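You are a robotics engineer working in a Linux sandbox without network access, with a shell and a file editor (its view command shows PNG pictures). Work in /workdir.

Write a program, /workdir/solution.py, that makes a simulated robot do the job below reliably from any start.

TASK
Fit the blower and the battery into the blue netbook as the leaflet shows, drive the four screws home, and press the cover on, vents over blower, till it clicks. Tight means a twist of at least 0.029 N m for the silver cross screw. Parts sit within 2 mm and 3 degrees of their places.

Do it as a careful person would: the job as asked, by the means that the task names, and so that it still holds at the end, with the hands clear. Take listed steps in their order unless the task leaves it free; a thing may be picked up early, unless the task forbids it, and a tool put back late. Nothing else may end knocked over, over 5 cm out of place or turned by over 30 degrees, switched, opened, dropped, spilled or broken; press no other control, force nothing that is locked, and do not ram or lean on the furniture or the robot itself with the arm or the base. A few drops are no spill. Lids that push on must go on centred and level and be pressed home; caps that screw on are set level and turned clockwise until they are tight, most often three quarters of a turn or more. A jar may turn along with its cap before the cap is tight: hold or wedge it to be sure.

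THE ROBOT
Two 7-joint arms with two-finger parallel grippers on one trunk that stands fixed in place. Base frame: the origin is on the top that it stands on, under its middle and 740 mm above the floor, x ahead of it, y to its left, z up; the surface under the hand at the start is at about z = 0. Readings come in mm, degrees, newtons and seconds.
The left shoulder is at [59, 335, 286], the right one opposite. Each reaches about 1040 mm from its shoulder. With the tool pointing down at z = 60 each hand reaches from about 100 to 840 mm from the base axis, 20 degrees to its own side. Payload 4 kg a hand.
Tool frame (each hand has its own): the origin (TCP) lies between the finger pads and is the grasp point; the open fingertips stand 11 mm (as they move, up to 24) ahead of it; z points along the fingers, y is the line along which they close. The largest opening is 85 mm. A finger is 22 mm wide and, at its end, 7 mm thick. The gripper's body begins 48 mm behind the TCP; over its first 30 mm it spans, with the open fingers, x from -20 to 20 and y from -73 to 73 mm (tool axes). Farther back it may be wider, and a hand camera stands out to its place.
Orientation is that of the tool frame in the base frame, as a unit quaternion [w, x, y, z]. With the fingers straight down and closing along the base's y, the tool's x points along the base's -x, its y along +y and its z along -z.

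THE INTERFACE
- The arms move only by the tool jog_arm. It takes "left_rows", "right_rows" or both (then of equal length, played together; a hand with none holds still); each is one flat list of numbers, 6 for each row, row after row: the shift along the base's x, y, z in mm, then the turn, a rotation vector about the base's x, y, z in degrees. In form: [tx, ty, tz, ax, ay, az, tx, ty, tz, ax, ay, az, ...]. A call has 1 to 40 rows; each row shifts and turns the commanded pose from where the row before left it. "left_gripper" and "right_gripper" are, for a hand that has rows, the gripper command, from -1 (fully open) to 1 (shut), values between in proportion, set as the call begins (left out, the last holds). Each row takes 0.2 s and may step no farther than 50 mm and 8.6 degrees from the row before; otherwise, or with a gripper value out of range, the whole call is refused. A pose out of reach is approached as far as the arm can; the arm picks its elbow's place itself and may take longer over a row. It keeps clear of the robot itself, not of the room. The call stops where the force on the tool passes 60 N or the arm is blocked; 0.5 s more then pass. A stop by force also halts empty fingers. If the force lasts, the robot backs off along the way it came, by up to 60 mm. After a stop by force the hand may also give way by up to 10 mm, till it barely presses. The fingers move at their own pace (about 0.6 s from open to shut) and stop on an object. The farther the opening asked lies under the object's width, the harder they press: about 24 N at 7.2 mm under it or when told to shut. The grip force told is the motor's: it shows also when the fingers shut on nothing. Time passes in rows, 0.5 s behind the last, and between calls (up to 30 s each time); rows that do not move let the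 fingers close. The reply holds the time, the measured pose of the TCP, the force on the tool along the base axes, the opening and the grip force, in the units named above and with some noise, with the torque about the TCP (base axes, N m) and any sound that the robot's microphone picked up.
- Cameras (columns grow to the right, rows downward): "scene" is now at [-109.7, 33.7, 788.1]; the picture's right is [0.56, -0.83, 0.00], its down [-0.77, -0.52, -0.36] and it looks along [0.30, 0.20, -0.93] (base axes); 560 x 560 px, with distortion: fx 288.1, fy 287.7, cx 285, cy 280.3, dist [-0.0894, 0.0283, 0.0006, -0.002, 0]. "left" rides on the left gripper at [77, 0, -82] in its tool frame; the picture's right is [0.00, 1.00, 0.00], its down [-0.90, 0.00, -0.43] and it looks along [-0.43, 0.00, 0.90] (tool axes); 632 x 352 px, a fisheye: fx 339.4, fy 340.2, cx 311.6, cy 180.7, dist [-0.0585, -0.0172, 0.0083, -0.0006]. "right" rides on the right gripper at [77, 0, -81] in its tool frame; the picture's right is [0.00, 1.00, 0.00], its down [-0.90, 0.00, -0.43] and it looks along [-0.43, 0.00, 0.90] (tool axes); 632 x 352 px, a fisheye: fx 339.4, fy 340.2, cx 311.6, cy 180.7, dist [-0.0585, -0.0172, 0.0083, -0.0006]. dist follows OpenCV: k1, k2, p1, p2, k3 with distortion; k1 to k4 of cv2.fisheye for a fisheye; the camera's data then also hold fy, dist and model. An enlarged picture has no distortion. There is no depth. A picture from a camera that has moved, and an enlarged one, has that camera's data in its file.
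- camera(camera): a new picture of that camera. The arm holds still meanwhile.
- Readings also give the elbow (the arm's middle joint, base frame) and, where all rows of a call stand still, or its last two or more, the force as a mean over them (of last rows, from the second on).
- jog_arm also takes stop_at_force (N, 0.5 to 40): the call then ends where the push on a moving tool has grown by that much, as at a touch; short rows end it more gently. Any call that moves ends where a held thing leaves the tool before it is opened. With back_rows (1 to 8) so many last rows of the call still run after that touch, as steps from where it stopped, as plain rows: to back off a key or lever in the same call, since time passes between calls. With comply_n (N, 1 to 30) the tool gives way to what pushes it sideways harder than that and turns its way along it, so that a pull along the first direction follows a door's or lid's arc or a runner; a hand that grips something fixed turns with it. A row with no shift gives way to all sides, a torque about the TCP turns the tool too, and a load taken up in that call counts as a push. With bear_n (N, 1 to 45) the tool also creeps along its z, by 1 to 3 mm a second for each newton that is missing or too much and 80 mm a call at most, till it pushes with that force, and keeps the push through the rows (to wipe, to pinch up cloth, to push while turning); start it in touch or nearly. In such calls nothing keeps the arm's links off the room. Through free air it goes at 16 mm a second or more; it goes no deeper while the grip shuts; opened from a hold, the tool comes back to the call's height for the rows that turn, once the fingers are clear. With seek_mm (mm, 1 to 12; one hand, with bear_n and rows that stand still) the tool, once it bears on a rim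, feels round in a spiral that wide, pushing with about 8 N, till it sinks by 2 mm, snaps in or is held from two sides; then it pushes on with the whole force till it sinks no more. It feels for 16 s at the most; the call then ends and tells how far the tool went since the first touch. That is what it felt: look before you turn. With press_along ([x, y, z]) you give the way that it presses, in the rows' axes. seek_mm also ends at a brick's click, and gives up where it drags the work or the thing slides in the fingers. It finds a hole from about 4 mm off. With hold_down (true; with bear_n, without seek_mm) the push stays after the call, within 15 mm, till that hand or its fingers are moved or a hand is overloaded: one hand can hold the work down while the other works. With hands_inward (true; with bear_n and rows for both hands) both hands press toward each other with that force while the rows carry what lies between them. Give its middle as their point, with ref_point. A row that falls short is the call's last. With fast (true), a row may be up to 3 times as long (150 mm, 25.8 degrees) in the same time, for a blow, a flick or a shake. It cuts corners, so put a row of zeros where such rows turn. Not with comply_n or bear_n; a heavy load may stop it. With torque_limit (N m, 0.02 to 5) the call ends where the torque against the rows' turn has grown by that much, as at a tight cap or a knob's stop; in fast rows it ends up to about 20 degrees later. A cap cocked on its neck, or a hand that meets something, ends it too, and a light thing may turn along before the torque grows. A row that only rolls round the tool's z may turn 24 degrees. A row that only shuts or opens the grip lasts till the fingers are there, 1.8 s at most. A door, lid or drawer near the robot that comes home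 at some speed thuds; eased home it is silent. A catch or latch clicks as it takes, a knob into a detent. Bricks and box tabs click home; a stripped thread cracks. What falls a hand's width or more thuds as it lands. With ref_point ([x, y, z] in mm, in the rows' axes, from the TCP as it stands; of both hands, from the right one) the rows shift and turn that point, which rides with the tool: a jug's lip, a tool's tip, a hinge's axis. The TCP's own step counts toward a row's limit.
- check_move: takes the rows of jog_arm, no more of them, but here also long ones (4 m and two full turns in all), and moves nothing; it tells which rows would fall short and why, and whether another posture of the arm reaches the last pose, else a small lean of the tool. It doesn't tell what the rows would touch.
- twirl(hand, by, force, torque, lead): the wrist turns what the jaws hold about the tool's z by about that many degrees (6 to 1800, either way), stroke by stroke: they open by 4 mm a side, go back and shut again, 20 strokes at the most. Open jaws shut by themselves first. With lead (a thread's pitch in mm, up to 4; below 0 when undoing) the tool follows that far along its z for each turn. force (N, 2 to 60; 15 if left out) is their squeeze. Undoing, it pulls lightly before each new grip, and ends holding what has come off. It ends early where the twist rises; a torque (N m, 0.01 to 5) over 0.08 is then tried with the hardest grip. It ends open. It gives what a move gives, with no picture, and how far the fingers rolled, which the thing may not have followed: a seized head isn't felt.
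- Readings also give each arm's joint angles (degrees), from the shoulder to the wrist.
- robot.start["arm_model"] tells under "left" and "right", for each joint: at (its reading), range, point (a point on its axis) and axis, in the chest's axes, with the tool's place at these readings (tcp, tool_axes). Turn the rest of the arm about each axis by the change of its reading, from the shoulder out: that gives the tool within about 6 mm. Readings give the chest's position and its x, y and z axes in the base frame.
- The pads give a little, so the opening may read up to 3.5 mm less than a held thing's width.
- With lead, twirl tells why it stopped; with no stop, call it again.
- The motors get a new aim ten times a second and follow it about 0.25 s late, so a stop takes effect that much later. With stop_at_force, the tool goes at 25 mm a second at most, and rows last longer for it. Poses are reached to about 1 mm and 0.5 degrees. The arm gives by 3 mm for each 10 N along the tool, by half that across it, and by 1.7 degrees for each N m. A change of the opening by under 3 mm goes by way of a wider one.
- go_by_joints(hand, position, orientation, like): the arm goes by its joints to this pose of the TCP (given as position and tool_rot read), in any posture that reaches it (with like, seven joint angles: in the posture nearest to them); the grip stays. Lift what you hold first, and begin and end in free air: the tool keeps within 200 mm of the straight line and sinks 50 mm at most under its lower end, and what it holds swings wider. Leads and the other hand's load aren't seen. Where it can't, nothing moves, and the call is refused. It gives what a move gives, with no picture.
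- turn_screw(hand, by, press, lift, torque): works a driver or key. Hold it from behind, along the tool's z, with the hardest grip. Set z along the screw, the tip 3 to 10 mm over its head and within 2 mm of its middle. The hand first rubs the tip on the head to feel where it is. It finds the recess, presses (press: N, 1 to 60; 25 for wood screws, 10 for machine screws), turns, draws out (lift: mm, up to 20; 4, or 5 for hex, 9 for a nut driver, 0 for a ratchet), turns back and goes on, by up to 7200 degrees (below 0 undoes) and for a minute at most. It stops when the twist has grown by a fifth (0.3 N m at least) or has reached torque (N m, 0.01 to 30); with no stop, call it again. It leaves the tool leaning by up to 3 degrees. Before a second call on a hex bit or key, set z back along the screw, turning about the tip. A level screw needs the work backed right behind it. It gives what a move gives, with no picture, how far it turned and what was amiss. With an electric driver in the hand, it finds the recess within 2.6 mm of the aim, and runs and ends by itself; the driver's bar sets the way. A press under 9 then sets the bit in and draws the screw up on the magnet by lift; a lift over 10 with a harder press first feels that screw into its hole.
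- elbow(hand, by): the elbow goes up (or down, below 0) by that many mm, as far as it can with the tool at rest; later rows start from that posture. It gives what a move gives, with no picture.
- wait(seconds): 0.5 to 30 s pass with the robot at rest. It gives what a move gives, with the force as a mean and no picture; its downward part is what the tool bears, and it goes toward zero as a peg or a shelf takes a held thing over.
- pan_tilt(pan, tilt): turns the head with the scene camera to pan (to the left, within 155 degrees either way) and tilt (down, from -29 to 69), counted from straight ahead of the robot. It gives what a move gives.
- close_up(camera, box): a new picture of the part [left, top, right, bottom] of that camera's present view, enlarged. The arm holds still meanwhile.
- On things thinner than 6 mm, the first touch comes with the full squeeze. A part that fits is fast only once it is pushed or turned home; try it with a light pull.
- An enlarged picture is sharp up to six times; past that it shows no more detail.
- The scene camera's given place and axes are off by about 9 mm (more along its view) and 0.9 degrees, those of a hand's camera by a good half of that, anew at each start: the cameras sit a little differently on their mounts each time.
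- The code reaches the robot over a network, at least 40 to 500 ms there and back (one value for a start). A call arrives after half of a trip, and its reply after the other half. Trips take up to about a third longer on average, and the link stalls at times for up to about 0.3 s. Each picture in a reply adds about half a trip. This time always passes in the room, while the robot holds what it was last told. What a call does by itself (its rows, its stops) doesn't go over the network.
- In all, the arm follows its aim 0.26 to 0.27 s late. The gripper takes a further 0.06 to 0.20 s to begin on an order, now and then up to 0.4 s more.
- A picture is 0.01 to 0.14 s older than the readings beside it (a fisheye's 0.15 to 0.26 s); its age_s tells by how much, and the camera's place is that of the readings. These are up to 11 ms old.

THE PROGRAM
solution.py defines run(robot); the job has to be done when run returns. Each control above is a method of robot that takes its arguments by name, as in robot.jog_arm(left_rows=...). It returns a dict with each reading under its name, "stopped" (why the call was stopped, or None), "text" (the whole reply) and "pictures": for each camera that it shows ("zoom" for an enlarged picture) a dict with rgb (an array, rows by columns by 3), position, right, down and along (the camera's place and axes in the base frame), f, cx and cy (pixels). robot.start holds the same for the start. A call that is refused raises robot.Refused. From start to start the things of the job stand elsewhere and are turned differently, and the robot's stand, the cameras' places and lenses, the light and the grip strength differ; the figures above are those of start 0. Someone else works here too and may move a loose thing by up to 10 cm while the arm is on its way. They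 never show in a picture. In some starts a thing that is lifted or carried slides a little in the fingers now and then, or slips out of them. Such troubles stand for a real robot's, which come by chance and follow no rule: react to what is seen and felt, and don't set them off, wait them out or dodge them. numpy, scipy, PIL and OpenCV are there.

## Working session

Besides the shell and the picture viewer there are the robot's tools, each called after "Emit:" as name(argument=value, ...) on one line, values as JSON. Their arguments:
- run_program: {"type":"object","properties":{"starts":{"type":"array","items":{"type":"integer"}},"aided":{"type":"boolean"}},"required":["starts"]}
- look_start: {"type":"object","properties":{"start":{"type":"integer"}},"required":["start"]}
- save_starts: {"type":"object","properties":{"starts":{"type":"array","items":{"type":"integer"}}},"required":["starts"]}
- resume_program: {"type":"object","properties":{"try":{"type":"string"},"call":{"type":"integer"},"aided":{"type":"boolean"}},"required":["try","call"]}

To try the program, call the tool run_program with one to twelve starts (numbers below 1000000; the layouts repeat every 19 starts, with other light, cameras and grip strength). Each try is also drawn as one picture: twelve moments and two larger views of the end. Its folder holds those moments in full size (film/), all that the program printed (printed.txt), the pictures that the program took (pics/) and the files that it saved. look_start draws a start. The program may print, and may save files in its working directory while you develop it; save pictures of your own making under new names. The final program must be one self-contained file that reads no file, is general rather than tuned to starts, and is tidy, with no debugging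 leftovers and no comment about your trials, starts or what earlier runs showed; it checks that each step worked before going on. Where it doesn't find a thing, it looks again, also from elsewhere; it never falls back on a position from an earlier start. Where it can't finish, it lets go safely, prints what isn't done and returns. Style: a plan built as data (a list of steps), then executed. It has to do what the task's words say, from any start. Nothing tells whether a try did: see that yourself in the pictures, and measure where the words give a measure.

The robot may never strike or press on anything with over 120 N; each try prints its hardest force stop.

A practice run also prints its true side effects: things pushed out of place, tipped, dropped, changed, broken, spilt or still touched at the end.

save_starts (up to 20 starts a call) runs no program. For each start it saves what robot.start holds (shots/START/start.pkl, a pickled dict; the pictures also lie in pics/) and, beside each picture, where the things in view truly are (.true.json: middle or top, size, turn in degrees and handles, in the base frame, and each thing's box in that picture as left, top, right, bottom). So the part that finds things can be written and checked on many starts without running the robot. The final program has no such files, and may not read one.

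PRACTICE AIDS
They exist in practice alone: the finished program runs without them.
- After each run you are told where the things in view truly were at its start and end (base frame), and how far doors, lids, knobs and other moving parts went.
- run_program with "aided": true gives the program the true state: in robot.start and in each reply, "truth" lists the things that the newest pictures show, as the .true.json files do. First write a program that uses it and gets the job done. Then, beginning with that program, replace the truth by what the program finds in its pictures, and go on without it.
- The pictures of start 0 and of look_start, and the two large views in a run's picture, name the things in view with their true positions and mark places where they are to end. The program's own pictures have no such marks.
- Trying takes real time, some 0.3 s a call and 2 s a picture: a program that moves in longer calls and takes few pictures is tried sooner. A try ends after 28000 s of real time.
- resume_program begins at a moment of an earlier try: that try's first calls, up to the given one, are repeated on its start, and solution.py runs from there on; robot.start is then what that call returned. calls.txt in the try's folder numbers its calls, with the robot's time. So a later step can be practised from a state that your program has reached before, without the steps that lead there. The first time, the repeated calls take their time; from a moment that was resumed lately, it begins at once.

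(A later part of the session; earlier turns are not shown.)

Emit:
run_program(starts=[101,102,103,104,105,106,108,110,111,116,118,3], aided=true)

```text
start 101: the program crashed; ended at 42 s after 36 calls; force stops 0; side effects: none; picture: runs/035_start101/film.png
truly, at the start (base frame, mm): netbook blower middle [243.0, -72.0, 4.0], turned -146.0 degrees; flat netbook battery middle [250.0, 78.0, 17.0], turned 0.0 degrees; silver cross screw middle [72.0, 105.0, 6.0], turned -47.0 degrees; silver cross screw middle [64.0, -89.0, 6.0], turned 179.0 degrees; silver cross screw middle [89.0, -116.0, 6.0], turned -48.0 degrees; silver cross screw middle [65.0, 218.0, 6.0], turned 98.0 degrees; blue netbook cover middle [105.0, 659.0, 22.0], turned 15.0 degrees; green cross screwdriver middle [336.0, -53.0, 70.0], turned -87.0 degrees; screwdriver foot middle [335.0, -53.0, 20.0], turned -87.0 degrees; battery rest middle [250.0, 71.0, 6.0], turned 0.0 degrees; leaflet middle [512.0, 262.0, 133.0], turned -91.0 degrees; screw rail middle [150.0, -35.0, 9.0], turned -90.0 degrees; new case fan middle [170.0, -200.0, 5.0], turned -90.0 degrees; blue netbook middle [235.0, 300.0, 13.0], turned -90.0 degrees; cover rest middle [125.0, 582.0, 10.0], turned 116.0 degrees
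truly, at the end (base frame, mm): netbook blower middle [243.0, -72.0, 4.0], turned -146.0 degrees; flat netbook battery middle [250.0, 78.0, 17.0], turned 0.0 degrees; silver cross screw middle [72.0, 105.0, 6.0], turned -47.0 degrees; silver cross screw middle [89.0, -116.0, 6.0], turned -48.0 degrees; silver cross screw middle [65.0, 218.0, 6.0], turned 98.0 degrees; blue netbook cover middle [105.0, 659.0, 22.0], turned 15.0 degrees; knurled thumb screw middle [156.0, -429.0, 63.0], turned -90.0 degrees; mini computer lid middle [215.0, -370.0, 63.0], turned -90.0 degrees; red scrap tray middle [190.0, -570.0, 15.0], turned -90.0 degrees; mini computer middle [215.0, -370.0, 29.0], turned -90.0 degrees; leaflet middle [429.0, -400.0, 133.0], turned -90.0 degrees
Traceback (most recent call last):
  File "solution.py", line 1922, in run
    try: _run(robot)
         ~~~~^^^^^^^
  File "solution.py", line 1800, in run
    trouble = attempt(fitter, step)
  File "solution.py", line 1787, in attempt
    step.action(*step.arguments)
    ~~~~~~~~~~~^^^^^^^^^^^^^^^^^
  File "solution.py", line 1912, in action
    try: return step.action(*a)
                ~~~~~~~~~~~^^^^
  File "solution.py", line 1220, in look_round
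    self.survey()
    ~~~~~~~~~~~^^
  File "solution.py", line 1174, in survey
    self.overview += balanced(hand.look((130, y + dy, 0), radius) for dy, radius in ((0, 330), (-150, 160), (130, 160)))
                     ~~~~~~~~^^^^^^^^^^^^^^^^^^^^^^^^^^^^^^^^^^^^^^^^^^^^^^^^^^^^^^^^^^^^^^^^^^^^^^^^^^^^^^^^^^^^^^^^^^^
  File "solution.py", line 528, in balanced
    views = list(filter(None, views))
  File "solution.py", line 1174, in <genexpr>
    self.overview += balanced(hand.look((130, y + dy, 0), radius) for dy, radius in ((0, 330), (-150, 160), (130, 160)))
                              ~~~~~~~~~^^^^^^^^^^^^^^^^^^^^^^^^^^
  File "solution.py", line 837, in look
    return super().look(point, radius, at_load)
           ~~~~~~~~~~~~^^^^^^^^^^^^^^^^^^^^^^^^
  File "solution.py", line 1814, in _logged
    v=_look(self,point,radius,at_load)
  File "solution.py", line 769, in look
    reply = self.link.call("close_up", camera=self.name,
  File "solution.py", line 1833, in _called
    if r['t']>0 and not (FIT[0].held and FIT[0].held.thing.name.split()[0] in t['name'] and length(FIT[0].held_pose[:2,3]-c[:2])<25): say('   TRUE',t['name'],t['centre'],t['yaw'],t.get('tilt'),'(first)' if not seen else '')
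       ~^^^^^
KeyError: 't'

start 102: the program crashed; ended at 14 s after 9 calls; force stops 0; side effects: none; picture: runs/035_start102/film.png
truly, at the start (base frame, mm): netbook blower middle [274.0, -62.0, 4.0], turned -69.0 degrees; flat netbook battery middle [292.0, 101.0, 17.0], turned 3.0 degrees; silver cross screw middle [148.0, -191.0, 6.0], turned -155.0 degrees; silver cross screw middle [139.0, 288.0, 6.0], turned 70.0 degrees; silver cross screw middle [157.0, 255.0, 6.0], turned 145.0 degrees; blue netbook cover middle [150.0, 629.0, 23.0], turned 58.0 degrees; green cross screwdriver middle [382.0, -16.0, 70.0], turned -91.0 degrees; leaflet middle [543.0, 325.0, 133.0], turned -93.0 degrees; screwdriver foot middle [381.0, -16.0, 20.0], turned -91.0 degrees; battery rest middle [292.0, 94.0, 6.0], turned 3.0 degrees; screw rail middle [200.0, -35.0, 9.0], turned -90.0 degrees; blue netbook middle [285.0, 300.0, 13.0], turned -90.0 degrees; new case fan middle [220.0, -200.0, 5.0], turned -90.0 degrees
truly, at the end (base frame, mm): netbook blower middle [274.0, -62.0, 4.0], turned -69.0 degrees; flat netbook battery middle [292.0, 101.0, 17.0], turned 3.0 degrees; silver cross screw middle [148.0, -191.0, 6.0], turned -155.0 degrees; silver cross screw middle [139.0, 288.0, 6.0], turned 70.0 degrees; silver cross screw middle [157.0, 255.0, 6.0], turned 145.0 degrees; silver cross screw middle [263.0, 37.0, 6.0], turned 92.0 degrees; blue netbook cover middle [150.0, 629.0, 23.0], turned 58.0 degrees
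Traceback (most recent call last):
  File "solution.py", line 1922, in run
    try: _run(robot)
         ~~~~^^^^^^^
  File "solution.py", line 1800, in run
    trouble = attempt(fitter, step)
  File "solution.py", line 1787, in attempt
    step.action(*step.arguments)
    ~~~~~~~~~~~^^^^^^^^^^^^^^^^^
  File "solution.py", line 1912, in action
    try: return step.action(*a)
                ~~~~~~~~~~~^^^^
  File "solution.py", line 1220, in look_round
    self.survey()
    ~~~~~~~~~~~^^
  File "solution.py", line 1166, in survey
    views = [self.head.look((330, y, 0), 400) for y in (0, -620, 620)]
             ~~~~~~~~~~~~~~^^^^^^^^^^^^^^^^^^
  File "solution.py", line 1814, in _logged
    v=_look(self,point,radius,at_load)
  File "solution.py", line 769, in look
    reply = self.link.call("close_up", camera=self.name,
  File "solution.py", line 1833, in _called
    if r['t']>0 and not (FIT[0].held and FIT[0].held.thing.name.split()[0] in t['name'] and length(FIT[0].held_pose[:2,3]-c[:2])<25): say('   TRUE',t['name'],t['centre'],t['yaw'],t.get('tilt'),'(first)' if not seen else '')
       ~^^^^^
KeyError: 't'

start 103: the program crashed; ended at 168 s after 96 calls; force stops 0; side effects: nb fan is still touched; picture: runs/035_start103/film.png
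truly, at the start (base frame, mm): netbook blower middle [319.0, -76.0, 4.0], turned -86.0 degrees; flat netbook battery middle [288.0, 90.0, 17.0], turned -2.0 degrees; silver cross screw middle [33.0, -94.0, 6.0], turned 172.0 degrees; silver cross screw middle [418.0, -94.0, 6.0], turned 48.0 degrees; silver cross screw middle [21.0, 171.0, 6.0], turned 132.0 degrees; silver cross screw middle [147.0, 110.0, 6.0], turned -129.0 degrees; blue netbook cover middle [212.0, 687.0, 23.0], turned 86.0 degrees; green cross screwdriver middle [485.0, -5.0, 70.0], turned -120.0 degrees; leaflet middle [567.0, 349.0, 133.0], turned -101.0 degrees; screwdriver foot middle [484.0, -5.0, 20.0], turned -120.0 degrees; battery rest middle [287.0, 83.0, 6.0], turned -2.0 degrees; screw rail middle [200.0, -35.0, 9.0], turned -90.0 degrees; blue netbook middle [285.0, 300.0, 13.0], turned -90.0 degrees; new case fan middle [220.0, -200.0, 5.0], turned -90.0 degrees
truly, at the end (base frame, mm): netbook blower middle [329.0, 385.0, 44.0], turned -90.0 degrees; flat netbook battery middle [288.0, 90.0, 17.0], turned -2.0 degrees; silver cross screw middle [418.0, -94.0, 6.0], turned 48.0 degrees; silver cross screw middle [21.0, 171.0, 6.0], turned 132.0 degrees; silver cross screw middle [147.0, 110.0, 6.0], turned -129.0 degrees; blue netbook cover middle [212.0, 687.0, 23.0], turned 86.0 degrees; blue netbook middle [285.0, 300.0, 13.0], turned -90.0 degrees; leaflet middle [567.0, 349.0, 133.0], turned -101.0 degrees; battery rest middle [287.0, 83.0, 6.0], turned -2.0 degrees; cover rest middle [212.0, 668.0, 10.0], turned 105.0 degrees; green cross screwdriver middle [485.0, -5.0, 70.0], turned -120.0 degrees; screwdriver foot middle [484.0, -5.0, 20.0], turned -120.0 degrees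; screw rail middle [200.0, -35.0, 9.0], turned -90.0 degrees
Traceback (most recent call last):
  File "solution.py", line 1922, in run
    try: _run(robot)
         ~~~~^^^^^^^
  File "solution.py", line 1800, in run
    trouble = attempt(fitter, step)
  File "solution.py", line 1787, in attempt
    step.action(*step.arguments)
    ~~~~~~~~~~~^^^^^^^^^^^^^^^^^
  File "solution.py", line 1912, in action
    try: return step.action(*a)
                ~~~~~~~~~~~^^^^
  File "solution.py", line 1541, in fit_part
    if not self.ease_in(self.bring(part), 10, 3, 1.5, 0.7):
                        ~~~~~~~~~~^^^^^^
  File "solution.py", line 1529, in bring
    view = self.check_grip()
  File "solution.py", line 1394, in check_grip
    view = hand.look(apply(hand.pose, (0, 0, 30)), 150, at_load=True)
  File "solution.py", line 837, in look
    return super().look(point, radius, at_load)
           ~~~~~~~~~~~~^^^^^^^^^^^^^^^^^^^^^^^^
  File "solution.py", line 1814, in _logged
    v=_look(self,point,radius,at_load)
  File "solution.py", line 769, in look
    reply = self.link.call("close_up", camera=self.name,
  File "solution.py", line 1833, in _called
    if r['t']>0 and not (FIT[0].held and FIT[0].held.thing.name.split()[0] in t['name'] and length(FIT[0].held_pose[:2,3]-c[:2])<25): say('   TRUE',t['name'],t['centre'],t['yaw'],t.get('tilt'),'(first)' if not seen else '')
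       ~^^^^^
KeyError: 't'

start 104: the program ran to its end; ended at 198 s after 120 calls; force stops 0; side effects: none; picture: runs/035_start104/film.png
truly, at the start (base frame, mm): netbook blower middle [332.0, -416.0, 4.0], turned -170.0 degrees; flat netbook battery middle [290.0, -208.0, 17.0], turned 0.0 degrees; silver cross screw middle [293.0, -290.0, 6.0], turned 127.0 degrees; silver cross screw middle [130.0, -159.0, 6.0], turned -174.0 degrees; silver cross screw middle [348.0, -266.0, 6.0], turned -69.0 degrees; silver cross screw middle [219.0, -442.0, 6.0], turned -132.0 degrees; blue netbook cover middle [317.0, 408.0, 22.0], turned -33.0 degrees; leaflet middle [536.0, -69.0, 133.0], turned -92.0 degrees; green cross screwdriver middle [384.0, -334.0, 70.0], turned -86.0 degrees; screwdriver foot middle [383.0, -334.0, 20.0], turned -86.0 degrees; screw rail middle [200.0, -335.0, 9.0], turned -90.0 degrees; blue netbook middle [285.0, 0.0, 13.0], turned -90.0 degrees; new case fan middle [220.0, -500.0, 5.0], turned -90.0 degrees
truly, at the end (base frame, mm): netbook blower middle [271.0, -422.0, 4.0], turned -177.0 degrees; flat netbook battery middle [290.0, -208.0, 17.0], turned 0.0 degrees; silver cross screw middle [293.0, -290.0, 6.0], turned 127.0 degrees; silver cross screw middle [348.0, -266.0, 6.0], turned -69.0 degrees; silver cross screw middle [219.0, -442.0, 6.0], turned -132.0 degrees; blue netbook cover middle [317.0, 408.0, 22.0], turned -33.0 degrees
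Stopped because there is no free place for the blower. Not done: fit the blower; fit the battery; stand a screw in hole 1; stand a screw in hole 2; stand a screw in hole 3; stand a screw in hole 4; drive the screw in hole 1 home; drive the screw in hole 2 home; drive the screw in hole 3 home; drive the screw in hole 4 home; put the screwdriver back; press the cover on; take the hands away.

start 105: the program ran to its end; ended at 1014 s after 538 calls; force stops 0; side effects: none; picture: runs/035_start105/film.png
truly, at the start (base frame, mm): netbook blower middle [280.0, -166.0, 4.0], turned -112.0 degrees; flat netbook battery middle [310.0, -14.0, 17.0], turned -2.0 degrees; silver cross screw middle [140.0, -233.0, 6.0], turned -142.0 degrees; silver cross screw middle [145.0, 137.0, 6.0], turned -123.0 degrees; silver cross screw middle [101.0, 13.0, 6.0], turned -18.0 degrees; silver cross screw middle [28.0, 132.0, 6.0], turned -69.0 degrees; blue netbook cover middle [288.0, 483.0, 22.0], turned -167.0 degrees; green cross screwdriver middle [392.0, -143.0, 70.0], turned -73.0 degrees; leaflet middle [583.0, 167.0, 133.0], turned -96.0 degrees; screwdriver foot middle [391.0, -143.0, 20.0], turned -73.0 degrees; blue netbook middle [285.0, 200.0, 13.0], turned -90.0 degrees; battery rest middle [310.0, -21.0, 6.0], turned -2.0 degrees; cover rest middle [320.0, 551.0, 10.0], turned 101.0 degrees; screw rail middle [200.0, -135.0, 9.0], turned -90.0 degrees
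truly, at the end (base frame, mm): netbook blower middle [329.0, 285.0, 14.0], turned -90.0 degrees; flat netbook battery middle [242.0, 201.0, 15.0], turned -90.0 degrees; silver cross screw middle [140.0, -233.0, 6.0], turned -142.0 degrees; silver cross screw middle [225.0, 307.0, 21.0], turned -167.0 degrees; silver cross screw middle [101.0, 13.0, 6.0], turned -18.0 degrees; blue netbook cover middle [288.0, 483.0, 22.0], turned -167.0 degrees
Stopped because the screw 3 could not be gripped. Not done: stand a screw in hole 3; stand a screw in hole 4; drive the screw in hole 1 home; drive the screw in hole 2 home; drive the screw in hole 3 home; drive the screw in hole 4 home; put the screwdriver back; press the cover on; take the hands away.

start 106: the program crashed; ended at 34 s after 36 calls; force stops 0; side effects: none; picture: runs/035_start106/film.png
truly, at the start (base frame, mm): netbook blower middle [236.0, -112.0, 4.0], turned 178.0 degrees; flat netbook battery middle [220.0, -20.0, 17.0], turned -2.0 degrees; silver cross screw middle [307.0, -188.0, 6.0], turned 29.0 degrees; silver cross screw middle [97.0, 78.0, 6.0], turned -174.0 degrees; silver cross screw middle [225.0, -190.0, 6.0], turned -124.0 degrees; silver cross screw middle [259.0, -194.0, 6.0], turned 154.0 degrees; blue netbook cover middle [284.0, 574.0, 23.0], turned 74.0 degrees; green cross screwdriver middle [403.0, -119.0, 70.0], turned -113.0 degrees; screwdriver foot middle [403.0, -119.0, 20.0], turned -113.0 degrees; leaflet middle [482.0, 154.0, 133.0], turned -86.0 degrees; battery rest middle [220.0, -27.0, 6.0], turned -2.0 degrees; screw rail middle [150.0, -135.0, 9.0], turned -90.0 degrees; blue netbook middle [235.0, 200.0, 13.0], turned -90.0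 degrees; new case fan middle [170.0, -300.0, 5.0], turned -90.0 degrees; leaflet middle [429.0, -500.0, 133.0], turned -90.0 degrees
truly, at the end (base frame, mm): netbook blower middle [236.0, -112.0, 4.0], turned 178.0 degrees; flat netbook battery middle [220.0, -20.0, 17.0], turned -2.0 degrees; silver cross screw middle [307.0, -188.0, 6.0], turned 29.0 degrees; silver cross screw middle [97.0, 78.0, 6.0], turned -174.0 degrees; silver cross screw middle [225.0, -190.0, 6.0], turned -124.0 degrees; silver cross screw middle [259.0, -194.0, 6.0], turned 154.0 degrees; blue netbook cover middle [284.0, 574.0, 23.0], turned 74.0 degrees; knurled thumb screw middle [156.0, -529.0, 63.0], turned -90.0 degrees; mini computer lid middle [215.0, -470.0, 63.0], turned -90.0 degrees; mini computer middle [215.0, -470.0, 29.0], turned -90.0 degrees; new case fan middle [170.0, -300.0, 5.0], turned -90.0 degrees; red scrap tray middle [190.0, -670.0, 15.0], turned -90.0 degrees; leaflet middle [429.0, -500.0, 133.0], turned -90.0 degrees
Traceback (most recent call last):
  File "solution.py", line 1922, in run
    try: _run(robot)
         ~~~~^^^^^^^
  File "solution.py", line 1800, in run
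    trouble = attempt(fitter, step)
  File "solution.py", line 1787, in attempt
    step.action(*step.arguments)
    ~~~~~~~~~~~^^^^^^^^^^^^^^^^^
  File "solution.py", line 1912, in action
    try: return step.action(*a)
                ~~~~~~~~~~~^^^^
  File "solution.py", line 1220, in look_round
    self.survey()
    ~~~~~~~~~~~^^
  File "solution.py", line 1174, in survey
    self.overview += balanced(hand.look((130, y + dy, 0), radius) for dy, radius in ((0, 330), (-150, 160), (130, 160)))
                     ~~~~~~~~^^^^^^^^^^^^^^^^^^^^^^^^^^^^^^^^^^^^^^^^^^^^^^^^^^^^^^^^^^^^^^^^^^^^^^^^^^^^^^^^^^^^^^^^^^^
  File "solution.py", line 528, in balanced
    views = list(filter(None, views))
  File "solution.py", line 1174, in <genexpr>
    self.overview += balanced(hand.look((130, y + dy, 0), radius) for dy, radius in ((0, 330), (-150, 160), (130, 160)))
                              ~~~~~~~~~^^^^^^^^^^^^^^^^^^^^^^^^^^
  File "solution.py", line 837, in look
    return super().look(point, radius, at_load)
           ~~~~~~~~~~~~^^^^^^^^^^^^^^^^^^^^^^^^
  File "solution.py", line 1814, in _logged
    v=_look(self,point,radius,at_load)
  File "solution.py", line 769, in look
    reply = self.link.call("close_up", camera=self.name,
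  File "solution.py", line 1833, in _called
    if r['t']>0 and not (FIT[0].held and FIT[0].held.thing.name.split()[0] in t['name'] and length(FIT[0].held_pose[:2,3]-c[:2])<25): say('   TRUE',t['name'],t['centre'],t['yaw'],t.get('tilt'),'(first)' if not seen else '')
       ~^^^^^
KeyError: 't'

start 108: the program crashed; ended at 13 s after 9 calls; force stops 0; side effects: none; picture: runs/035_start108/film.png
truly, at the start (base frame, mm): netbook blower middle [46.0, -99.0, 4.0], turned 17.0 degrees; flat netbook battery middle [240.0, -258.0, 17.0], turned 0.0 degrees; silver cross screw middle [221.0, -372.0, 6.0], turned 117.0 degrees; silver cross screw middle [66.0, -106.0, 14.0], turned -100.0 degrees; silver cross screw middle [194.0, -444.0, 6.0], turned -3.0 degrees; blue netbook cover middle [300.0, 289.0, 23.0], turned -153.0 degrees; green cross screwdriver middle [351.0, -342.0, 70.0], turned -92.0 degrees; leaflet middle [493.0, -153.0, 133.0], turned -90.0 degrees; screwdriver foot middle [350.0, -342.0, 20.0], turned -92.0 degrees; leaflet middle [429.0, -750.0, 133.0], turned -90.0 degrees; blue netbook middle [235.0, -50.0, 13.0], turned -90.0 degrees; new case fan middle [170.0, -550.0, 5.0], turned -90.0 degrees; mini computer lid middle [215.0, -720.0, 63.0], turned -90.0 degrees; screw rail middle [150.0, -385.0, 9.0], turned -90.0 degrees; battery rest middle [240.0, -265.0, 6.0], turned 0.0 degrees; cover rest middle [355.0, 231.0, 10.0], turned 105.0 degrees
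truly, at the end (base frame, mm): netbook blower middle [46.0, -99.0, 4.0], turned 17.0 degrees; flat netbook battery middle [240.0, -258.0, 17.0], turned 0.0 degrees; silver cross screw middle [221.0, -372.0, 6.0], turned 117.0 degrees; silver cross screw middle [66.0, -106.0, 14.0], turned -100.0 degrees; silver cross screw middle [194.0, -444.0, 6.0], turned -3.0 degrees; silver cross screw middle [356.0, -407.0, 6.0], turned -3.0 degrees; blue netbook cover middle [300.0, 289.0, 23.0], turned -153.0 degrees
Traceback (most recent call last):
  File "solution.py", line 1922, in run
    try: _run(robot)
         ~~~~^^^^^^^
  File "solution.py", line 1800, in run
    trouble = attempt(fitter, step)
  File "solution.py", line 1787, in attempt
    step.action(*step.arguments)
    ~~~~~~~~~~~^^^^^^^^^^^^^^^^^
  File "solution.py", line 1912, in action
    try: return step.action(*a)
                ~~~~~~~~~~~^^^^
  File "solution.py", line 1220, in look_round
    self.survey()
    ~~~~~~~~~~~^^
  File "solution.py", line 1166, in survey
    views = [self.head.look((330, y, 0), 400) for y in (0, -620, 620)]
             ~~~~~~~~~~~~~~^^^^^^^^^^^^^^^^^^
  File "solution.py", line 1814, in _logged
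    v=_look(self,point,radius,at_load)
  File "solution.py", line 769, in look
    reply = self.link.call("close_up", camera=self.name,
  File "solution.py", line 1833, in _called
    if r['t']>0 and not (FIT[0].held and FIT[0].held.thing.name.split()[0] in t['name'] and length(FIT[0].held_pose[:2,3]-c[:2])<25): say('   TRUE',t['name'],t['centre'],t['yaw'],t.get('tilt'),'(first)' if not seen else '')
       ~^^^^^
KeyError: 't'

start 110: the program crashed; ended at 16 s after 11 calls; force stops 0; side effects: none; picture: runs/035_start110/film.png
truly, at the start (base frame, mm): netbook blower middle [241.0, 69.0, 4.0], turned 56.0 degrees; flat netbook battery middle [238.0, 230.0, 17.0], turned -1.0 degrees; silver cross screw middle [104.0, 154.0, 6.0], turned 103.0 degrees; silver cross screw middle [229.0, 139.0, 6.0], turned -122.0 degrees; silver cross screw middle [21.0, 231.0, 6.0], turned 95.0 degrees; blue netbook cover middle [98.0, 770.0, 22.0], turned -154.0 degrees; leaflet middle [514.0, 465.0, 133.0], turned -87.0 degrees; green cross screwdriver middle [381.0, 130.0, 70.0], turned -103.0 degrees; screwdriver foot middle [380.0, 131.0, 20.0], turned -103.0 degrees; blue netbook middle [235.0, 450.0, 13.0], turned -90.0 degrees; battery rest middle [238.0, 223.0, 6.0], turned -1.0 degrees; screw rail middle [150.0, 115.0, 9.0], turned -90.0 degrees; new case fan middle [170.0, -50.0, 5.0], turned -90.0 degrees; leaflet middle [429.0, -250.0, 133.0], turned -90.0 degrees; mini computer lid middle [215.0, -220.0, 63.0], turned -90.0 degrees; mini computer middle [215.0, -220.0, 29.0], turned -90.0 degrees
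truly, at the end (base frame, mm): netbook blower middle [241.0, 69.0, 4.0], turned 56.0 degrees; flat netbook battery middle [238.0, 230.0, 17.0], turned -1.0 degrees; silver cross screw middle [8.0, 451.0, 6.0], turned -10.0 degrees; silver cross screw middle [229.0, 139.0, 6.0], turned -122.0 degrees; silver cross screw middle [21.0, 231.0, 6.0], turned 95.0 degrees; blue netbook cover middle [98.0, 770.0, 22.0], turned -154.0 degrees
Traceback (most recent call last):
  File "solution.py", line 1922, in run
    try: _run(robot)
         ~~~~^^^^^^^
  File "solution.py", line 1800, in run
    trouble = attempt(fitter, step)
  File "solution.py", line 1787, in attempt
    step.action(*step.arguments)
    ~~~~~~~~~~~^^^^^^^^^^^^^^^^^
  File "solution.py", line 1912, in action
    try: return step.action(*a)
                ~~~~~~~~~~~^^^^
  File "solution.py", line 1220, in look_round
    self.survey()
    ~~~~~~~~~~~^^
  File "solution.py", line 1166, in survey
    views = [self.head.look((330, y, 0), 400) for y in (0, -620, 620)]
             ~~~~~~~~~~~~~~^^^^^^^^^^^^^^^^^^
  File "solution.py", line 1814, in _logged
    v=_look(self,point,radius,at_load)
  File "solution.py", line 769, in look
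    reply = self.link.call("close_up", camera=self.name,
  File "solution.py", line 1833, in _called
    if r['t']>0 and not (FIT[0].held and FIT[0].held.thing.name.split()[0] in t['name'] and length(FIT[0].held_pose[:2,3]-c[:2])<25): say('   TRUE',t['name'],t['centre'],t['yaw'],t.get('tilt'),'(first)' if not seen else '')
       ~^^^^^
KeyError: 't'

start 111: the program crashed; ended at 51 s after 36 calls; force stops 0; side effects: none; picture: runs/035_start111/film.png
truly, at the start (base frame, mm): netbook blower middle [238.0, 30.0, 4.0], turned -90.0 degrees; flat netbook battery middle [256.0, 136.0, 17.0], turned 1.0 degrees; silver cross screw middle [272.0, -25.0, 6.0], turned 26.0 degrees; silver cross screw middle [86.0, -129.0, 6.0], turned 19.0 degrees; silver cross screw middle [112.0, 93.0, 6.0], turned 154.0 degrees; silver cross screw middle [243.0, 18.0, 14.0], turned 37.0 degrees; blue netbook cover middle [197.0, 724.0, 23.0], turned -133.0 degrees; green cross screwdriver middle [353.0, 35.0, 70.0], turned -118.0 degrees; screwdriver foot middle [353.0, 36.0, 20.0], turned -118.0 degrees; leaflet middle [526.0, 354.0, 133.0], turned -83.0 degrees; screw rail middle [150.0, 15.0, 9.0], turned -90.0 degrees; blue netbook middle [235.0, 350.0, 13.0], turned -90.0 degrees; new case fan middle [170.0, -150.0, 5.0], turned -90.0 degrees; leaflet middle [429.0, -350.0, 133.0], turned -90.0 degrees; mini computer lid middle [215.0, -320.0, 63.0], turned -90.0 degrees; mini computer middle [215.0, -320.0, 29.0], turned -90.0 degrees
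truly, at the end (base frame, mm): netbook blower middle [238.0, 30.0, 4.0], turned -90.0 degrees; flat netbook battery middle [256.0, 136.0, 17.0], turned 1.0 degrees; silver cross screw middle [272.0, -25.0, 6.0], turned 26.0 degrees; silver cross screw middle [86.0, -129.0, 6.0], turned 19.0 degrees; silver cross screw middle [112.0, 93.0, 6.0], turned 154.0 degrees; silver cross screw middle [243.0, 18.0, 14.0], turned 37.0 degrees; blue netbook cover middle [197.0, 724.0, 23.0], turned -133.0 degrees; knurled thumb screw middle [156.0, -379.0, 63.0], turned -90.0 degrees; mini computer lid middle [215.0, -320.0, 63.0], turned -90.0 degrees; red scrap tray middle [190.0, -520.0, 15.0], turned -90.0 degrees; mini computer middle [215.0, -320.0, 29.0], turned -90.0 degrees; leaflet middle [429.0, -350.0, 133.0], turned -90.0 degrees
Traceback (most recent call last):
  File "solution.py", line 1922, in run
    try: _run(robot)
         ~~~~^^^^^^^
  File "solution.py", line 1800, in run
    trouble = attempt(fitter, step)
  File "solution.py", line 1787, in attempt
    step.action(*step.arguments)
    ~~~~~~~~~~~^^^^^^^^^^^^^^^^^
  File "solution.py", line 1912, in action
    try: return step.action(*a)
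                ~~~~~~~~~~~^^^^
  File "solution.py", line 1220, in look_round
    self.survey()
    ~~~~~~~~~~~^^
  File "solution.py", line 1174, in survey
    self.overview += balanced(hand.look((130, y + dy, 0), radius) for dy, radius in ((0, 330), (-150, 160), (130, 160)))
                     ~~~~~~~~^^^^^^^^^^^^^^^^^^^^^^^^^^^^^^^^^^^^^^^^^^^^^^^^^^^^^^^^^^^^^^^^^^^^^^^^^^^^^^^^^^^^^^^^^^^
  File "solution.py", line 528, in balanced
    views = list(filter(None, views))
  File "solution.py", line 1174, in <genexpr>
    self.overview += balanced(hand.look((130, y + dy, 0), radius) for dy, radius in ((0, 330), (-150, 160), (130, 160)))
                              ~~~~~~~~~^^^^^^^^^^^^^^^^^^^^^^^^^^
  File "solution.py", line 837, in look
    return super().look(point, radius, at_load)
           ~~~~~~~~~~~~^^^^^^^^^^^^^^^^^^^^^^^^
  File "solution.py", line 1814, in _logged
    v=_look(self,point,radius,at_load)
  File "solution.py", line 769, in look
    reply = self.link.call("close_up", camera=self.name,
  File "solution.py", line 1833, in _called
    if r['t']>0 and not (FIT[0].held and FIT[0].held.thing.name.split()[0] in t['name'] and length(FIT[0].held_pose[:2,3]-c[:2])<25): say('   TRUE',t['name'],t['centre'],t['yaw'],t.get('tilt'),'(first)' if not seen else '')
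       ~^^^^^
KeyError: 't'

start 116: the program crashed; ended at 15 s after 9 calls; force stops 0; side effects: none; picture: runs/035_start116/film.png
truly, at the start (base frame, mm): netbook blower middle [225.0, -68.0, 4.0], turned -92.0 degrees; flat netbook battery middle [222.0, 42.0, 17.0], turned -8.0 degrees; silver cross screw middle [93.0, 152.0, 6.0], turned -7.0 degrees; silver cross screw middle [-1.0, 182.0, 6.0], turned 128.0 degrees; silver cross screw middle [90.0, 190.0, 6.0], turned 1.0 degrees; blue netbook cover middle [198.0, 558.0, 23.0], turned -4.0 degrees; green cross screwdriver middle [333.0, -89.0, 70.0], turned -85.0 degrees; screwdriver foot middle [332.0, -89.0, 20.0], turned -85.0 degrees; battery rest middle [221.0, 35.0, 6.0], turned -8.0 degrees; leaflet middle [499.0, 293.0, 133.0], turned -93.0 degrees; screw rail middle [150.0, -85.0, 9.0], turned -90.0 degrees; blue netbook middle [235.0, 250.0, 13.0], turned -90.0 degrees; cover rest middle [237.0, 556.0, 10.0], turned 68.0 degrees; new case fan middle [170.0, -250.0, 5.0], turned -90.0 degrees
truly, at the end (base frame, mm): netbook blower middle [225.0, -68.0, 4.0], turned -92.0 degrees; flat netbook battery middle [222.0, 42.0, 17.0], turned -8.0 degrees; silver cross screw middle [93.0, 152.0, 6.0], turned -7.0 degrees; silver cross screw middle [-1.0, 182.0, 6.0], turned 128.0 degrees; silver cross screw middle [90.0, 190.0, 6.0], turned 1.0 degrees; silver cross screw middle [387.0, 0.0, 6.0], turned 149.0 degrees; blue netbook cover middle [198.0, 558.0, 23.0], turned -4.0 degrees
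Traceback (most recent call last):
  File "solution.py", line 1922, in run
    try: _run(robot)
         ~~~~^^^^^^^
  File "solution.py", line 1800, in run
    trouble = attempt(fitter, step)
  File "solution.py", line 1787, in attempt
    step.action(*step.arguments)
    ~~~~~~~~~~~^^^^^^^^^^^^^^^^^
  File "solution.py", line 1912, in action
    try: return step.action(*a)
                ~~~~~~~~~~~^^^^
  File "solution.py", line 1220, in look_round
    self.survey()
    ~~~~~~~~~~~^^
  File "solution.py", line 1166, in survey
    views = [self.head.look((330, y, 0), 400) for y in (0, -620, 620)]
             ~~~~~~~~~~~~~~^^^^^^^^^^^^^^^^^^
  File "solution.py", line 1814, in _logged
    v=_look(self,point,radius,at_load)
  File "solution.py", line 769, in look
    reply = self.link.call("close_up", camera=self.name,
  File "solution.py", line 1833, in _called
    if r['t']>0 and not (FIT[0].held and FIT[0].held.thing.name.split()[0] in t['name'] and length(FIT[0].held_pose[:2,3]-c[:2])<25): say('   TRUE',t['name'],t['centre'],t['yaw'],t.get('tilt'),'(first)' if not seen else '')
       ~^^^^^
KeyError: 't'

start 118: the program crashed; ended at 30 s after 36 calls; force stops 0; side effects: none; picture: runs/035_start118/film.png
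truly, at the start (base frame, mm): netbook blower middle [253.0, -38.0, 4.0], turned -118.0 degrees; flat netbook battery middle [253.0, 126.0, 17.0], turned 2.0 degrees; silver cross screw middle [100.0, -38.0, 6.0], turned 155.0 degrees; silver cross screw middle [5.0, 183.0, 6.0], turned 79.0 degrees; silver cross screw middle [241.0, -38.0, 14.0], turned 20.0 degrees; silver cross screw middle [245.0, 34.0, 6.0], turned 67.0 degrees; blue netbook cover middle [169.0, 724.0, 22.0], turned 150.0 degrees; green cross screwdriver middle [348.0, 27.0, 70.0], turned -92.0 degrees; screwdriver foot middle [347.0, 27.0, 20.0], turned -92.0 degrees; battery rest middle [253.0, 119.0, 6.0], turned 2.0 degrees; screw rail middle [150.0, 15.0, 9.0], turned -90.0 degrees; leaflet middle [532.0, 298.0, 133.0], turned -88.0 degrees; new case fan middle [170.0, -150.0, 5.0], turned -90.0 degrees; blue netbook middle [235.0, 350.0, 13.0], turned -90.0 degrees; leaflet middle [429.0, -350.0, 133.0], turned -90.0 degrees; mini computer lid middle [215.0, -320.0, 63.0], turned -90.0 degrees
truly, at the end (base frame, mm): netbook blower middle [253.0, -38.0, 4.0], turned -118.0 degrees; flat netbook battery middle [253.0, 126.0, 17.0], turned 2.0 degrees; silver cross screw middle [100.0, -38.0, 6.0], turned 155.0 degrees; silver cross screw middle [5.0, 183.0, 6.0], turned 79.0 degrees; silver cross screw middle [241.0, -38.0, 14.0], turned 20.0 degrees; silver cross screw middle [245.0, 34.0, 6.0], turned 67.0 degrees; blue netbook cover middle [169.0, 724.0, 22.0], turned 150.0 degrees; knurled thumb screw middle [156.0, -379.0, 63.0], turned -90.0 degrees; mini computer lid middle [215.0, -320.0, 63.0], turned -90.0 degrees; red scrap tray middle [190.0, -520.0, 15.0], turned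 -90.0 degrees; mini computer middle [215.0, -320.0, 29.0], turned -90.0 degrees; leaflet middle [429.0, -350.0, 133.0], turned -90.0 degrees
Traceback (most recent call last):
  File "solution.py", line 1922, in run
    try: _run(robot)
         ~~~~^^^^^^^
  File "solution.py", line 1800, in run
    trouble = attempt(fitter, step)
  File "solution.py", line 1787, in attempt
    step.action(*step.arguments)
    ~~~~~~~~~~~^^^^^^^^^^^^^^^^^
  File "solution.py", line 1912, in action
    try: return step.action(*a)
                ~~~~~~~~~~~^^^^
  File "solution.py", line 1220, in look_round
    self.survey()
    ~~~~~~~~~~~^^
  File "solution.py", line 1174, in survey
    self.overview += balanced(hand.look((130, y + dy, 0), radius) for dy, radius in ((0, 330), (-150, 160), (130, 160)))
                     ~~~~~~~~^^^^^^^^^^^^^^^^^^^^^^^^^^^^^^^^^^^^^^^^^^^^^^^^^^^^^^^^^^^^^^^^^^^^^^^^^^^^^^^^^^^^^^^^^^^
  File "solution.py", line 528, in balanced
    views = list(filter(None, views))
  File "solution.py", line 1174, in <genexpr>
    self.overview += balanced(hand.look((130, y + dy, 0), radius) for dy, radius in ((0, 330), (-150, 160), (130, 160)))
                              ~~~~~~~~~^^^^^^^^^^^^^^^^^^^^^^^^^^
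  File "solution.py", line 837, in look
    return super().look(point, radius, at_load)
           ~~~~~~~~~~~~^^^^^^^^^^^^^^^^^^^^^^^^
  File "solution.py", line 1814, in _logged
    v=_look(self,point,radius,at_load)
  File "solution.py", line 769, in look
    reply = self.link.call("close_up", camera=self.name,
  File "solution.py", line 1833, in _called
    if r['t']>0 and not (FIT[0].held and FIT[0].held.thing.name.split()[0] in t['name'] and length(FIT[0].held_pose[:2,3]-c[:2])<25): say('   TRUE',t['name'],t['centre'],t['yaw'],t.get('tilt'),'(first)' if not seen else '')
       ~^^^^^
KeyError: 't'

start 3: the program crashed; ended at 14 s after 9 calls; force stops 0; side effects: none; picture: runs/035_start3/film.png
truly, at the start (base frame, mm): netbook blower middle [315.0, -371.0, 4.0], turned 19.0 degrees; flat netbook battery middle [242.0, -154.0, 17.0], turned -2.0 degrees; silver cross screw middle [78.0, -205.0, 6.0], turned -175.0 degrees; silver cross screw middle [100.0, -46.0, 6.0], turned 157.0 degrees; silver cross screw middle [206.0, -261.0, 6.0], turned 149.0 degrees; blue netbook cover middle [371.0, 415.0, 23.0], turned 71.0 degrees; leaflet middle [521.0, 10.0, 133.0], turned -80.0 degrees; green cross screwdriver middle [322.0, -265.0, 70.0], turned -113.0 degrees; screwdriver foot middle [322.0, -265.0, 20.0], turned -113.0 degrees; blue netbook middle [235.0, 50.0, 13.0], turned -90.0 degrees; leaflet middle [429.0, -650.0, 133.0], turned -90.0 degrees; screw rail middle [150.0, -285.0, 9.0], turned -90.0 degrees; new case fan middle [170.0, -450.0, 5.0], turned -90.0 degrees; mini computer lid middle [215.0, -620.0, 63.0], turned -90.0 degrees
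truly, at the end (base frame, mm): netbook blower middle [315.0, -371.0, 4.0], turned 19.0 degrees; flat netbook battery middle [242.0, -154.0, 17.0], turned -2.0 degrees; silver cross screw middle [78.0, -205.0, 6.0], turned -175.0 degrees; silver cross screw middle [100.0, -46.0, 6.0], turned 157.0 degrees; silver cross screw middle [10.0, -190.0, 6.0], turned 178.0 degrees; silver cross screw middle [206.0, -261.0, 6.0], turned 149.0 degrees; blue netbook cover middle [371.0, 415.0, 23.0], turned 71.0 degrees
Traceback (most recent call last):
  File "solution.py", line 1922, in run
    try: _run(robot)
         ~~~~^^^^^^^
  File "solution.py", line 1800, in run
    trouble = attempt(fitter, step)
  File "solution.py", line 1787, in attempt
    step.action(*step.arguments)
    ~~~~~~~~~~~^^^^^^^^^^^^^^^^^
  File "solution.py", line 1912, in action
    try: return step.action(*a)
                ~~~~~~~~~~~^^^^
  File "solution.py", line 1220, in look_round
    self.survey()
    ~~~~~~~~~~~^^
  File "solution.py", line 1166, in survey
    views = [self.head.look((330, y, 0), 400) for y in (0, -620, 620)]
             ~~~~~~~~~~~~~~^^^^^^^^^^^^^^^^^^
  File "solution.py", line 1814, in _logged
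    v=_look(self,point,radius,at_load)
  File "solution.py", line 769, in look
    reply = self.link.call("close_up", camera=self.name,
  File "solution.py", line 1833, in _called
    if r['t']>0 and not (FIT[0].held and FIT[0].held.thing.name.split()[0] in t['name'] and length(FIT[0].held_pose[:2,3]-c[:2])<25): say('   TRUE',t['name'],t['centre'],t['yaw'],t.get('tilt'),'(first)' if not seen else '')
       ~^^^^^
KeyError: 't'
```

```bash
cd /workdir; sed -i "s/if r\['t'\]>0 and not/if len(CALLS)>45 and not/" dev/hooks.py; cut -c1-200 runs/035_start104/trace.txt | head -40; echo; cut -c1-200 runs/035_start105/trace.txt | grep -n "STEP\|TROUBLE"; grep -A45 "STEP 5" runs/035_start105/trace.txt | head -50 | cut -c1-200
```

```text
[0 p0 t0] STEP 0 look at the table
[0 p0 t0]    TRUE netbook blower [332.0, -416.0, 4.0] -170.0 0 (first)
[0 p0 t0]    TRUE flat netbook battery [290.0, -208.0, 17.0] 0.0 0 (first)
[0 p0 t0]    TRUE silver cross screw [293.0, -290.0, 6.0] 127.0 0 (first)
[0 p0 t0]    TRUE silver cross screw [130.0, -159.0, 6.0] -174.0 0 
[0 p0 t0]    TRUE silver cross screw [348.0, -266.0, 6.0] -69.0 0 
[0 p0 t0]    TRUE silver cross screw [219.0, -442.0, 6.0] -132.0 0 
[0 p0 t0]    TRUE blue netbook cover [317.0, 408.0, 22.0] -33.0 6 (first)
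[0 p0 t0]    TRUE leaflet [536.0, -69.0, 133.0] -92.0 0 (first)
[0 p0 t0]    TRUE green cross screwdriver [384.0, -334.0, 70.0] -86.0 1 (first)
[0 p0 t0]    TRUE blue netbook [285.0, 0.0, 13.0] -90.0 0 (first)
[0 p0 t0]    TRUE screwdriver foot [383.0, -334.0, 20.0] -86.0 0 (first)
[0 p0 t0]    TRUE screw rail [200.0, -335.0, 9.0] -90.0 0 (first)
[24 p15 t24]    TRUE cover rest [247.0, 356.0, 10.0] 79.0 0 (first)
[33 p18 t37]    TRUE new case fan [220.0, -500.0, 5.0] -90.0 0 (first)
[33 p18 t37]    TRUE mini computer lid [265.0, -670.0, 63.0] -90.0 0 (first)
[33 p18 t37]    TRUE knurled thumb screw [206.0, -729.0, 63.0] -90.0 0 (first)
[33 p18 t37]    TRUE mini computer [265.0, -670.0, 29.0] -90.0 0 (first)
[40 p21 t45]   search NETBOOK [p0 p1 p2 p3 p4 p5] -> Fit([294.1, 14.7, 1.7, -88.6, 0.7] 0.91 1.00)
[41 p21 t51]    TRUE battery rest [290.0, -215.0, 6.0] 0.0 0 (first)
[45 p22 t54]   search NETBOOK [p21] -> Fit([276.2, -7.6, 2.1, -90.5, 0.5] 0.91 0.96)
[59 p26 t79]   measure NETBOOK [p22 p23 p24 p25] -> Fit([275.7, -7.9, 1.8, -93.6, 0.0] 0.38 1.00)
[63 p27 t85]   search NETBOOK [p26] -> Fit([294.8, 4.6, 1.9, -90.5, 0.5] 0.95 1.00)
[77 p31 t110]   measure NETBOOK [p27 p28 p29 p30] -> Fit([285.2, -0.2, 1.8, -89.5, 0.0] 0.80 1.00)
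[77 p31 t110]   use right -> right
[77 p31 t110]   search NETBOOK [p0 p1 p2 p3 p4 p5] -> Fit([294.1, 14.7, 1.7, -88.6, 0.7] 0.91 1.00)
[77 p31 t110]   measure NETBOOK [p0 p1 p2 p3 p4 p5] -> Fit([285.2, -0.2, 0.0, -89.5, 0.0] 0.91 1.00)
[77 p31 t110]   search NETBOOK [p0 p1 p2 p3 p4 p5] -> Fit([285.2, -0.1, 0.0, -89.5, 0.0] 0.91 1.00)
[77 p31 t110]   search BLOWER [p0 p1 p2 p3 p4 p5] -> Fit([335.5, -415.5, 0.0, -169.2, 0.0] 0.96 0.95)
[77 p31 t110]   search BATTERY [p0 p1 p2 p3 p4 p5] -> Fit([301.6, -216.0, -7.6, -2.2, 5.2] 0.63 0.95)
[77 p31 t110]   search COVER [p0 p1 p2 p3 p4 p5] -> Fit([314.1, 408.3, 14.6, -33.1, 5.8] 1.00 0.91)
[77 p31 t110]   search FOOT [p0 p1 p2 p3 p4 p5] -> Fit([386.1, -333.1, 0.0, 0.9, 0.0] 0.98 0.87)
[77 p31 t110]   specks -> [[132.3, -161.4] [352.5, -266.2] [295.1, -289.9] [121.2, -345.8] [138.5, -369.8] [147.5, -379.5]]
[77 p31 t110] STEP 1 fit the blower
[77 p31 t110]   best_grasp blower -> Grasp(right [0.0, 17.5, 23.9, 90.0, 0.0] [-20.0, 33.0, 0.0, 134.0, 0.0, 13.0, 121.0] 24)
[77 p31 t110]   use right -> right
[78 p31 t142]    TRUE leaflet [479.0, -700.0, 133.0] -90.0 0 
[78 p31 t142]    TRUE red scrap tray [240.0, -870.0, 15.0] -90.0 0 (first)
[82 p32 t144]   search BLOWER [p31] -> Fit([331.8, -416.2, 1.9, -169.1, 0.1] 0.97 0.95)
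[82 p32 t144]   screw_heads [p31] [331.8, -416.2, 9.9] -> [Head([334.7, -414.7, 9.9] 0.55 0.00) Head([328.1, -413.8, 9.9] 0.54 0.00) Head([306.7, -423.7, 9.9] 0.54 0.07) Head([331.8, -410.7, 9.9] 0.54

1:[0 p0 t0] STEP 0 look at the table
33:[59 p26 t77] STEP 1 fit the blower
56:[86 p30 t138] STEP 2 fit the battery
78:[112 p34 t188] STEP 3 stand a screw in hole 1
95:[140 p39 t227] STEP 4 stand a screw in hole 2
112:[172 p44 t269] STEP 5 stand a screw in hole 3
155:[242 p56 t412] TROUBLE Trouble('the screw 3 could not be gripped') at pick < pick_screw < set_screw
157:[244 p56 t414] STEP 5 stand a screw in hole 3
200:[315 p68 t560] TROUBLE Trouble('the screw 3 could not be gripped') at pick < pick_screw < set_screw
202:[317 p68 t562] STEP 5 stand a screw in hole 3
245:[387 p80 t708] TROUBLE Trouble('the screw 3 could not be gripped') at pick < pick_screw < set_screw
247:[389 p80 t710] STEP 5 stand a screw in hole 3
290:[459 p92 t855] TROUBLE Trouble('the screw 3 could not be gripped') at pick < pick_screw < set_screw
292:[461 p92 t858] STEP 5 stand a screw in hole 3
335:[533 p104 t1005] TROUBLE Trouble('the screw 3 could not be gripped') at pick < pick_screw < set_screw
[172 p44 t269] STEP 5 stand a screw in hole 3
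[172 p44 t269]   best_grasp screw 3 -> Grasp(right [0.0, 4.1, 32.8, -90.0, 30.0] [73.0, 38.0, 0.0, 140.0, 17.0, 31.0, 1.0] 18)
[172 p44 t269]   use right -> right
[177 p45 t277]   screw_heads [p44] [139.5, -233.5, 12.0] -> [Head([140.1, -232.9, 0.0] 0.89 0.62)]
[177 p45 t277]   best_grasp screw 3 -> Grasp(right [0.0, 4.1, 32.8, -90.0, 30.0] [73.0, 38.0, 0.0, 140.0, 17.0, 31.0, 1.0] 18)
[178 p45 t278]   jog {'right_gripper': 0.5070422535211268} [165.8, -208.5, 75.4, -135.2, 155.0] j3,7 [-25.0, 160.0] open 21.2 [0.6, -0.5, 0.0] [-0.01, -0.04, -0.02] 
[183 p46 t290]   screw_heads [p45] [140.1, -232.9, 12.0] -> []
[183 p46 t290]   take screw 3 -> False
[183 p46 t290]   best_grasp screw 3 -> Grasp(right [0.0, 4.1, 32.8, -90.0, 30.0] [73.0, 38.0, 0.0, 140.0, 17.0, 31.0, 1.0] 18)
[183 p46 t290]   use right -> right
[189 p47 t302]   screw_heads [p46] [140.1, -232.9, 12.0] -> [Head([140.4, -232.8, 0.0] 0.87 0.97)]
[189 p47 t302]   best_grasp screw 3 -> Grasp(right [3.9, 1.1, 32.8, -165.0, 30.0] [31.0, 38.0, 0.0, 140.0, -15.0, 32.0, -1.0] 18)
[190 p47 t303]   jog {'right_gripper': 0.5070422535211268} [176.3, -233.6, 75.1, 179.9, 155.2] j3,7 [-27.0, 150.0] open 21.2 [-0.6, 0.5, 0.1] [-0.02, 0.02, 0.04] 
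[193 p48 t312]   screw_heads [p47] [140.4, -232.8, 12.0] -> []
[193 p48 t312]   take screw 3 -> False
[193 p48 t312]   best_grasp screw 3 -> Grasp(right [3.9, 1.1, 32.8, -165.0, 30.0] [31.0, 38.0, 0.0, 140.0, -15.0, 32.0, -1.0] 18)
[193 p48 t312]   use right -> right
[199 p49 t325]   screw_heads [p48] [140.4, -232.8, 12.0] -> [Head([140.1, -232.5, 0.0] 0.89 0.95)]
[199 p49 t325]   best_grasp screw 3 -> Grasp(right [3.5, 2.0, 32.8, -150.0, 30.0] [39.0, 39.0, 0.0, 138.0, -8.0, 33.0, -1.0] 18)
[200 p49 t326]   jog {'right_gripper': 0.5070422535211268} [131.9, -197.7, 75.6, -74.9, 155.1] j3,7 [26.0, -150.0] open 21.2 [-0.3, 0.5, -0.9] [0.01, 0.02, 0.0] 
[205 p50 t337]   screw_heads [p49] [140.1, -232.5, 12.0] -> [Head([139.2, -233.0, 0.0] 0.46 0.15)]
[205 p50 t337]   take screw 3 -> False
[205 p50 t337]   best_grasp screw 3 -> Grasp(right [3.5, 2.0, 32.8, -150.0, 30.0] [39.0, 39.0, 0.0, 138.0, -8.0, 33.0, -1.0] 18)
[205 p50 t337]   use right -> right
[211 p51 t349]   screw_heads [p50] [140.1, -232.5, 12.0] -> [Head([140.1, -232.6, 0.0] 0.88 0.96)]
[211 p51 t349]   best_grasp screw 3 -> Grasp(right [3.5, 2.0, 32.8, -150.0, 30.0] [39.0, 39.0, 0.0, 138.0, -8.0, 33.0, -1.0] 18)
[212 p51 t350]   jog {'right_gripper': 0.5070422535211268} [131.5, -197.8, 75.4, -75.0, 155.0] j3,7 [25.0, -151.0] open 21.2 [0.5, 0.8, -0.8] [-0.01, 0.03, 0.02] 
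[217 p52 t361]   screw_heads [p51] [140.1, -232.6, 12.0] -> []
[217 p52 t361]   take screw 3 -> False
[217 p52 t361]   best_grasp screw 3 -> Grasp(right [3.5, 2.0, 32.8, -150.0, 30.0] [39.0, 39.0, 0.0, 138.0, -8.0, 33.0, -1.0] 18)
[217 p52 t361]   use right -> right
[223 p53 t374]   screw_heads [p52] [140.1, -232.6, 12.0] -> [Head([139.9, -232.7, 0.0] 0.89 0.97)]
[223 p53 t374]   best_grasp screw 3 -> Grasp(right [3.5, 2.0, 32.8, -150.0, 30.0] [39.0, 39.0, 0.0, 138.0, -8.0, 33.0, -1.0] 18)
[224 p53 t375]   jog {'right_gripper': 0.5070422535211268} [131.3, -197.6, 76.0, -74.7, 155.2] j3,7 [25.0, -151.0] open 21.2 [-0.1, -0.1, 0.4] [-0.01, 0.02, -0.02] 
[229 p54 t386]   screw_heads [p53] [139.9, -232.7, 12.0] -> []
[229 p54 t386]   take screw 3 -> False
[229 p54 t386]   best_grasp screw 3 -> Grasp(right [3.5, 2.0, 32.8, -150.0, 30.0] [39.0, 39.0, 0.0, 138.0, -8.0, 33.0, -1.0] 18)
[229 p54 t386]   use right -> right
[235 p55 t398]   screw_heads [p54] [139.9, -232.7, 12.0] -> [Head([140.0, -232.8, 0.0] 0.88 0.98)]
[235 p55 t398]   best_grasp screw 3 -> Grasp(right [3.5, 2.0, 32.8, -150.0, 30.0] [39.0, 39.0, 0.0, 138.0, -8.0, 33.0, -1.0] 18)
[236 p55 t400]   jog {'right_gripper': 0.5070422535211268} [131.1, -198.2, 75.2, -75.1, 154.9] j3,7 [26.0, -152.0] open 21.2 [-0.3, 0.0, 0.2] [0.03, -0.02, 0.0] 
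[242 p56 t412]   screw_heads [p55] [140.0, -232.8, 12.0] -> []
[242 p56 t412]   take screw 3 -> False
[242 p56 t412] TROUBLE Trouble('the screw 3 could not be gripped') at pick < pick_screw < set_screw
[243 p56 t413]   jog {'right_gripper': 0.29107981220657286} [143.7, -230.8, 58.3, 29.9, 149.9] j3,7 [-1.0, -3.0] open 30.1 [-0.1, 0.1, -0.5] [-0.01, 0.01, -0.02] 
[244 p56 t414] STEP 5 stand a screw in hole 3
[244 p56 t414]   best_grasp screw 3 -> Grasp(right [3.5, 2.0, 32.8, -150.0, 30.0] [39.0, 39.0, 0.0, 138.0, -8.0, 33.0, -1.0] 18)
[244 p56 t414]   use right -> right
[248 p57 t424]   screw_heads [p56] [140.0, -232.8, 12.0] -> [Head([139.8, -232.7, 0.0] 0.88 0.97)]
[248 p57 t424]   best_grasp screw 3 -> Grasp(right [3.5, 2.0, 32.8, -150.0, 30.0] [39.0, 39.0, 0.0, 138.0, -8.0, 33.0, -1.0] 18)
```

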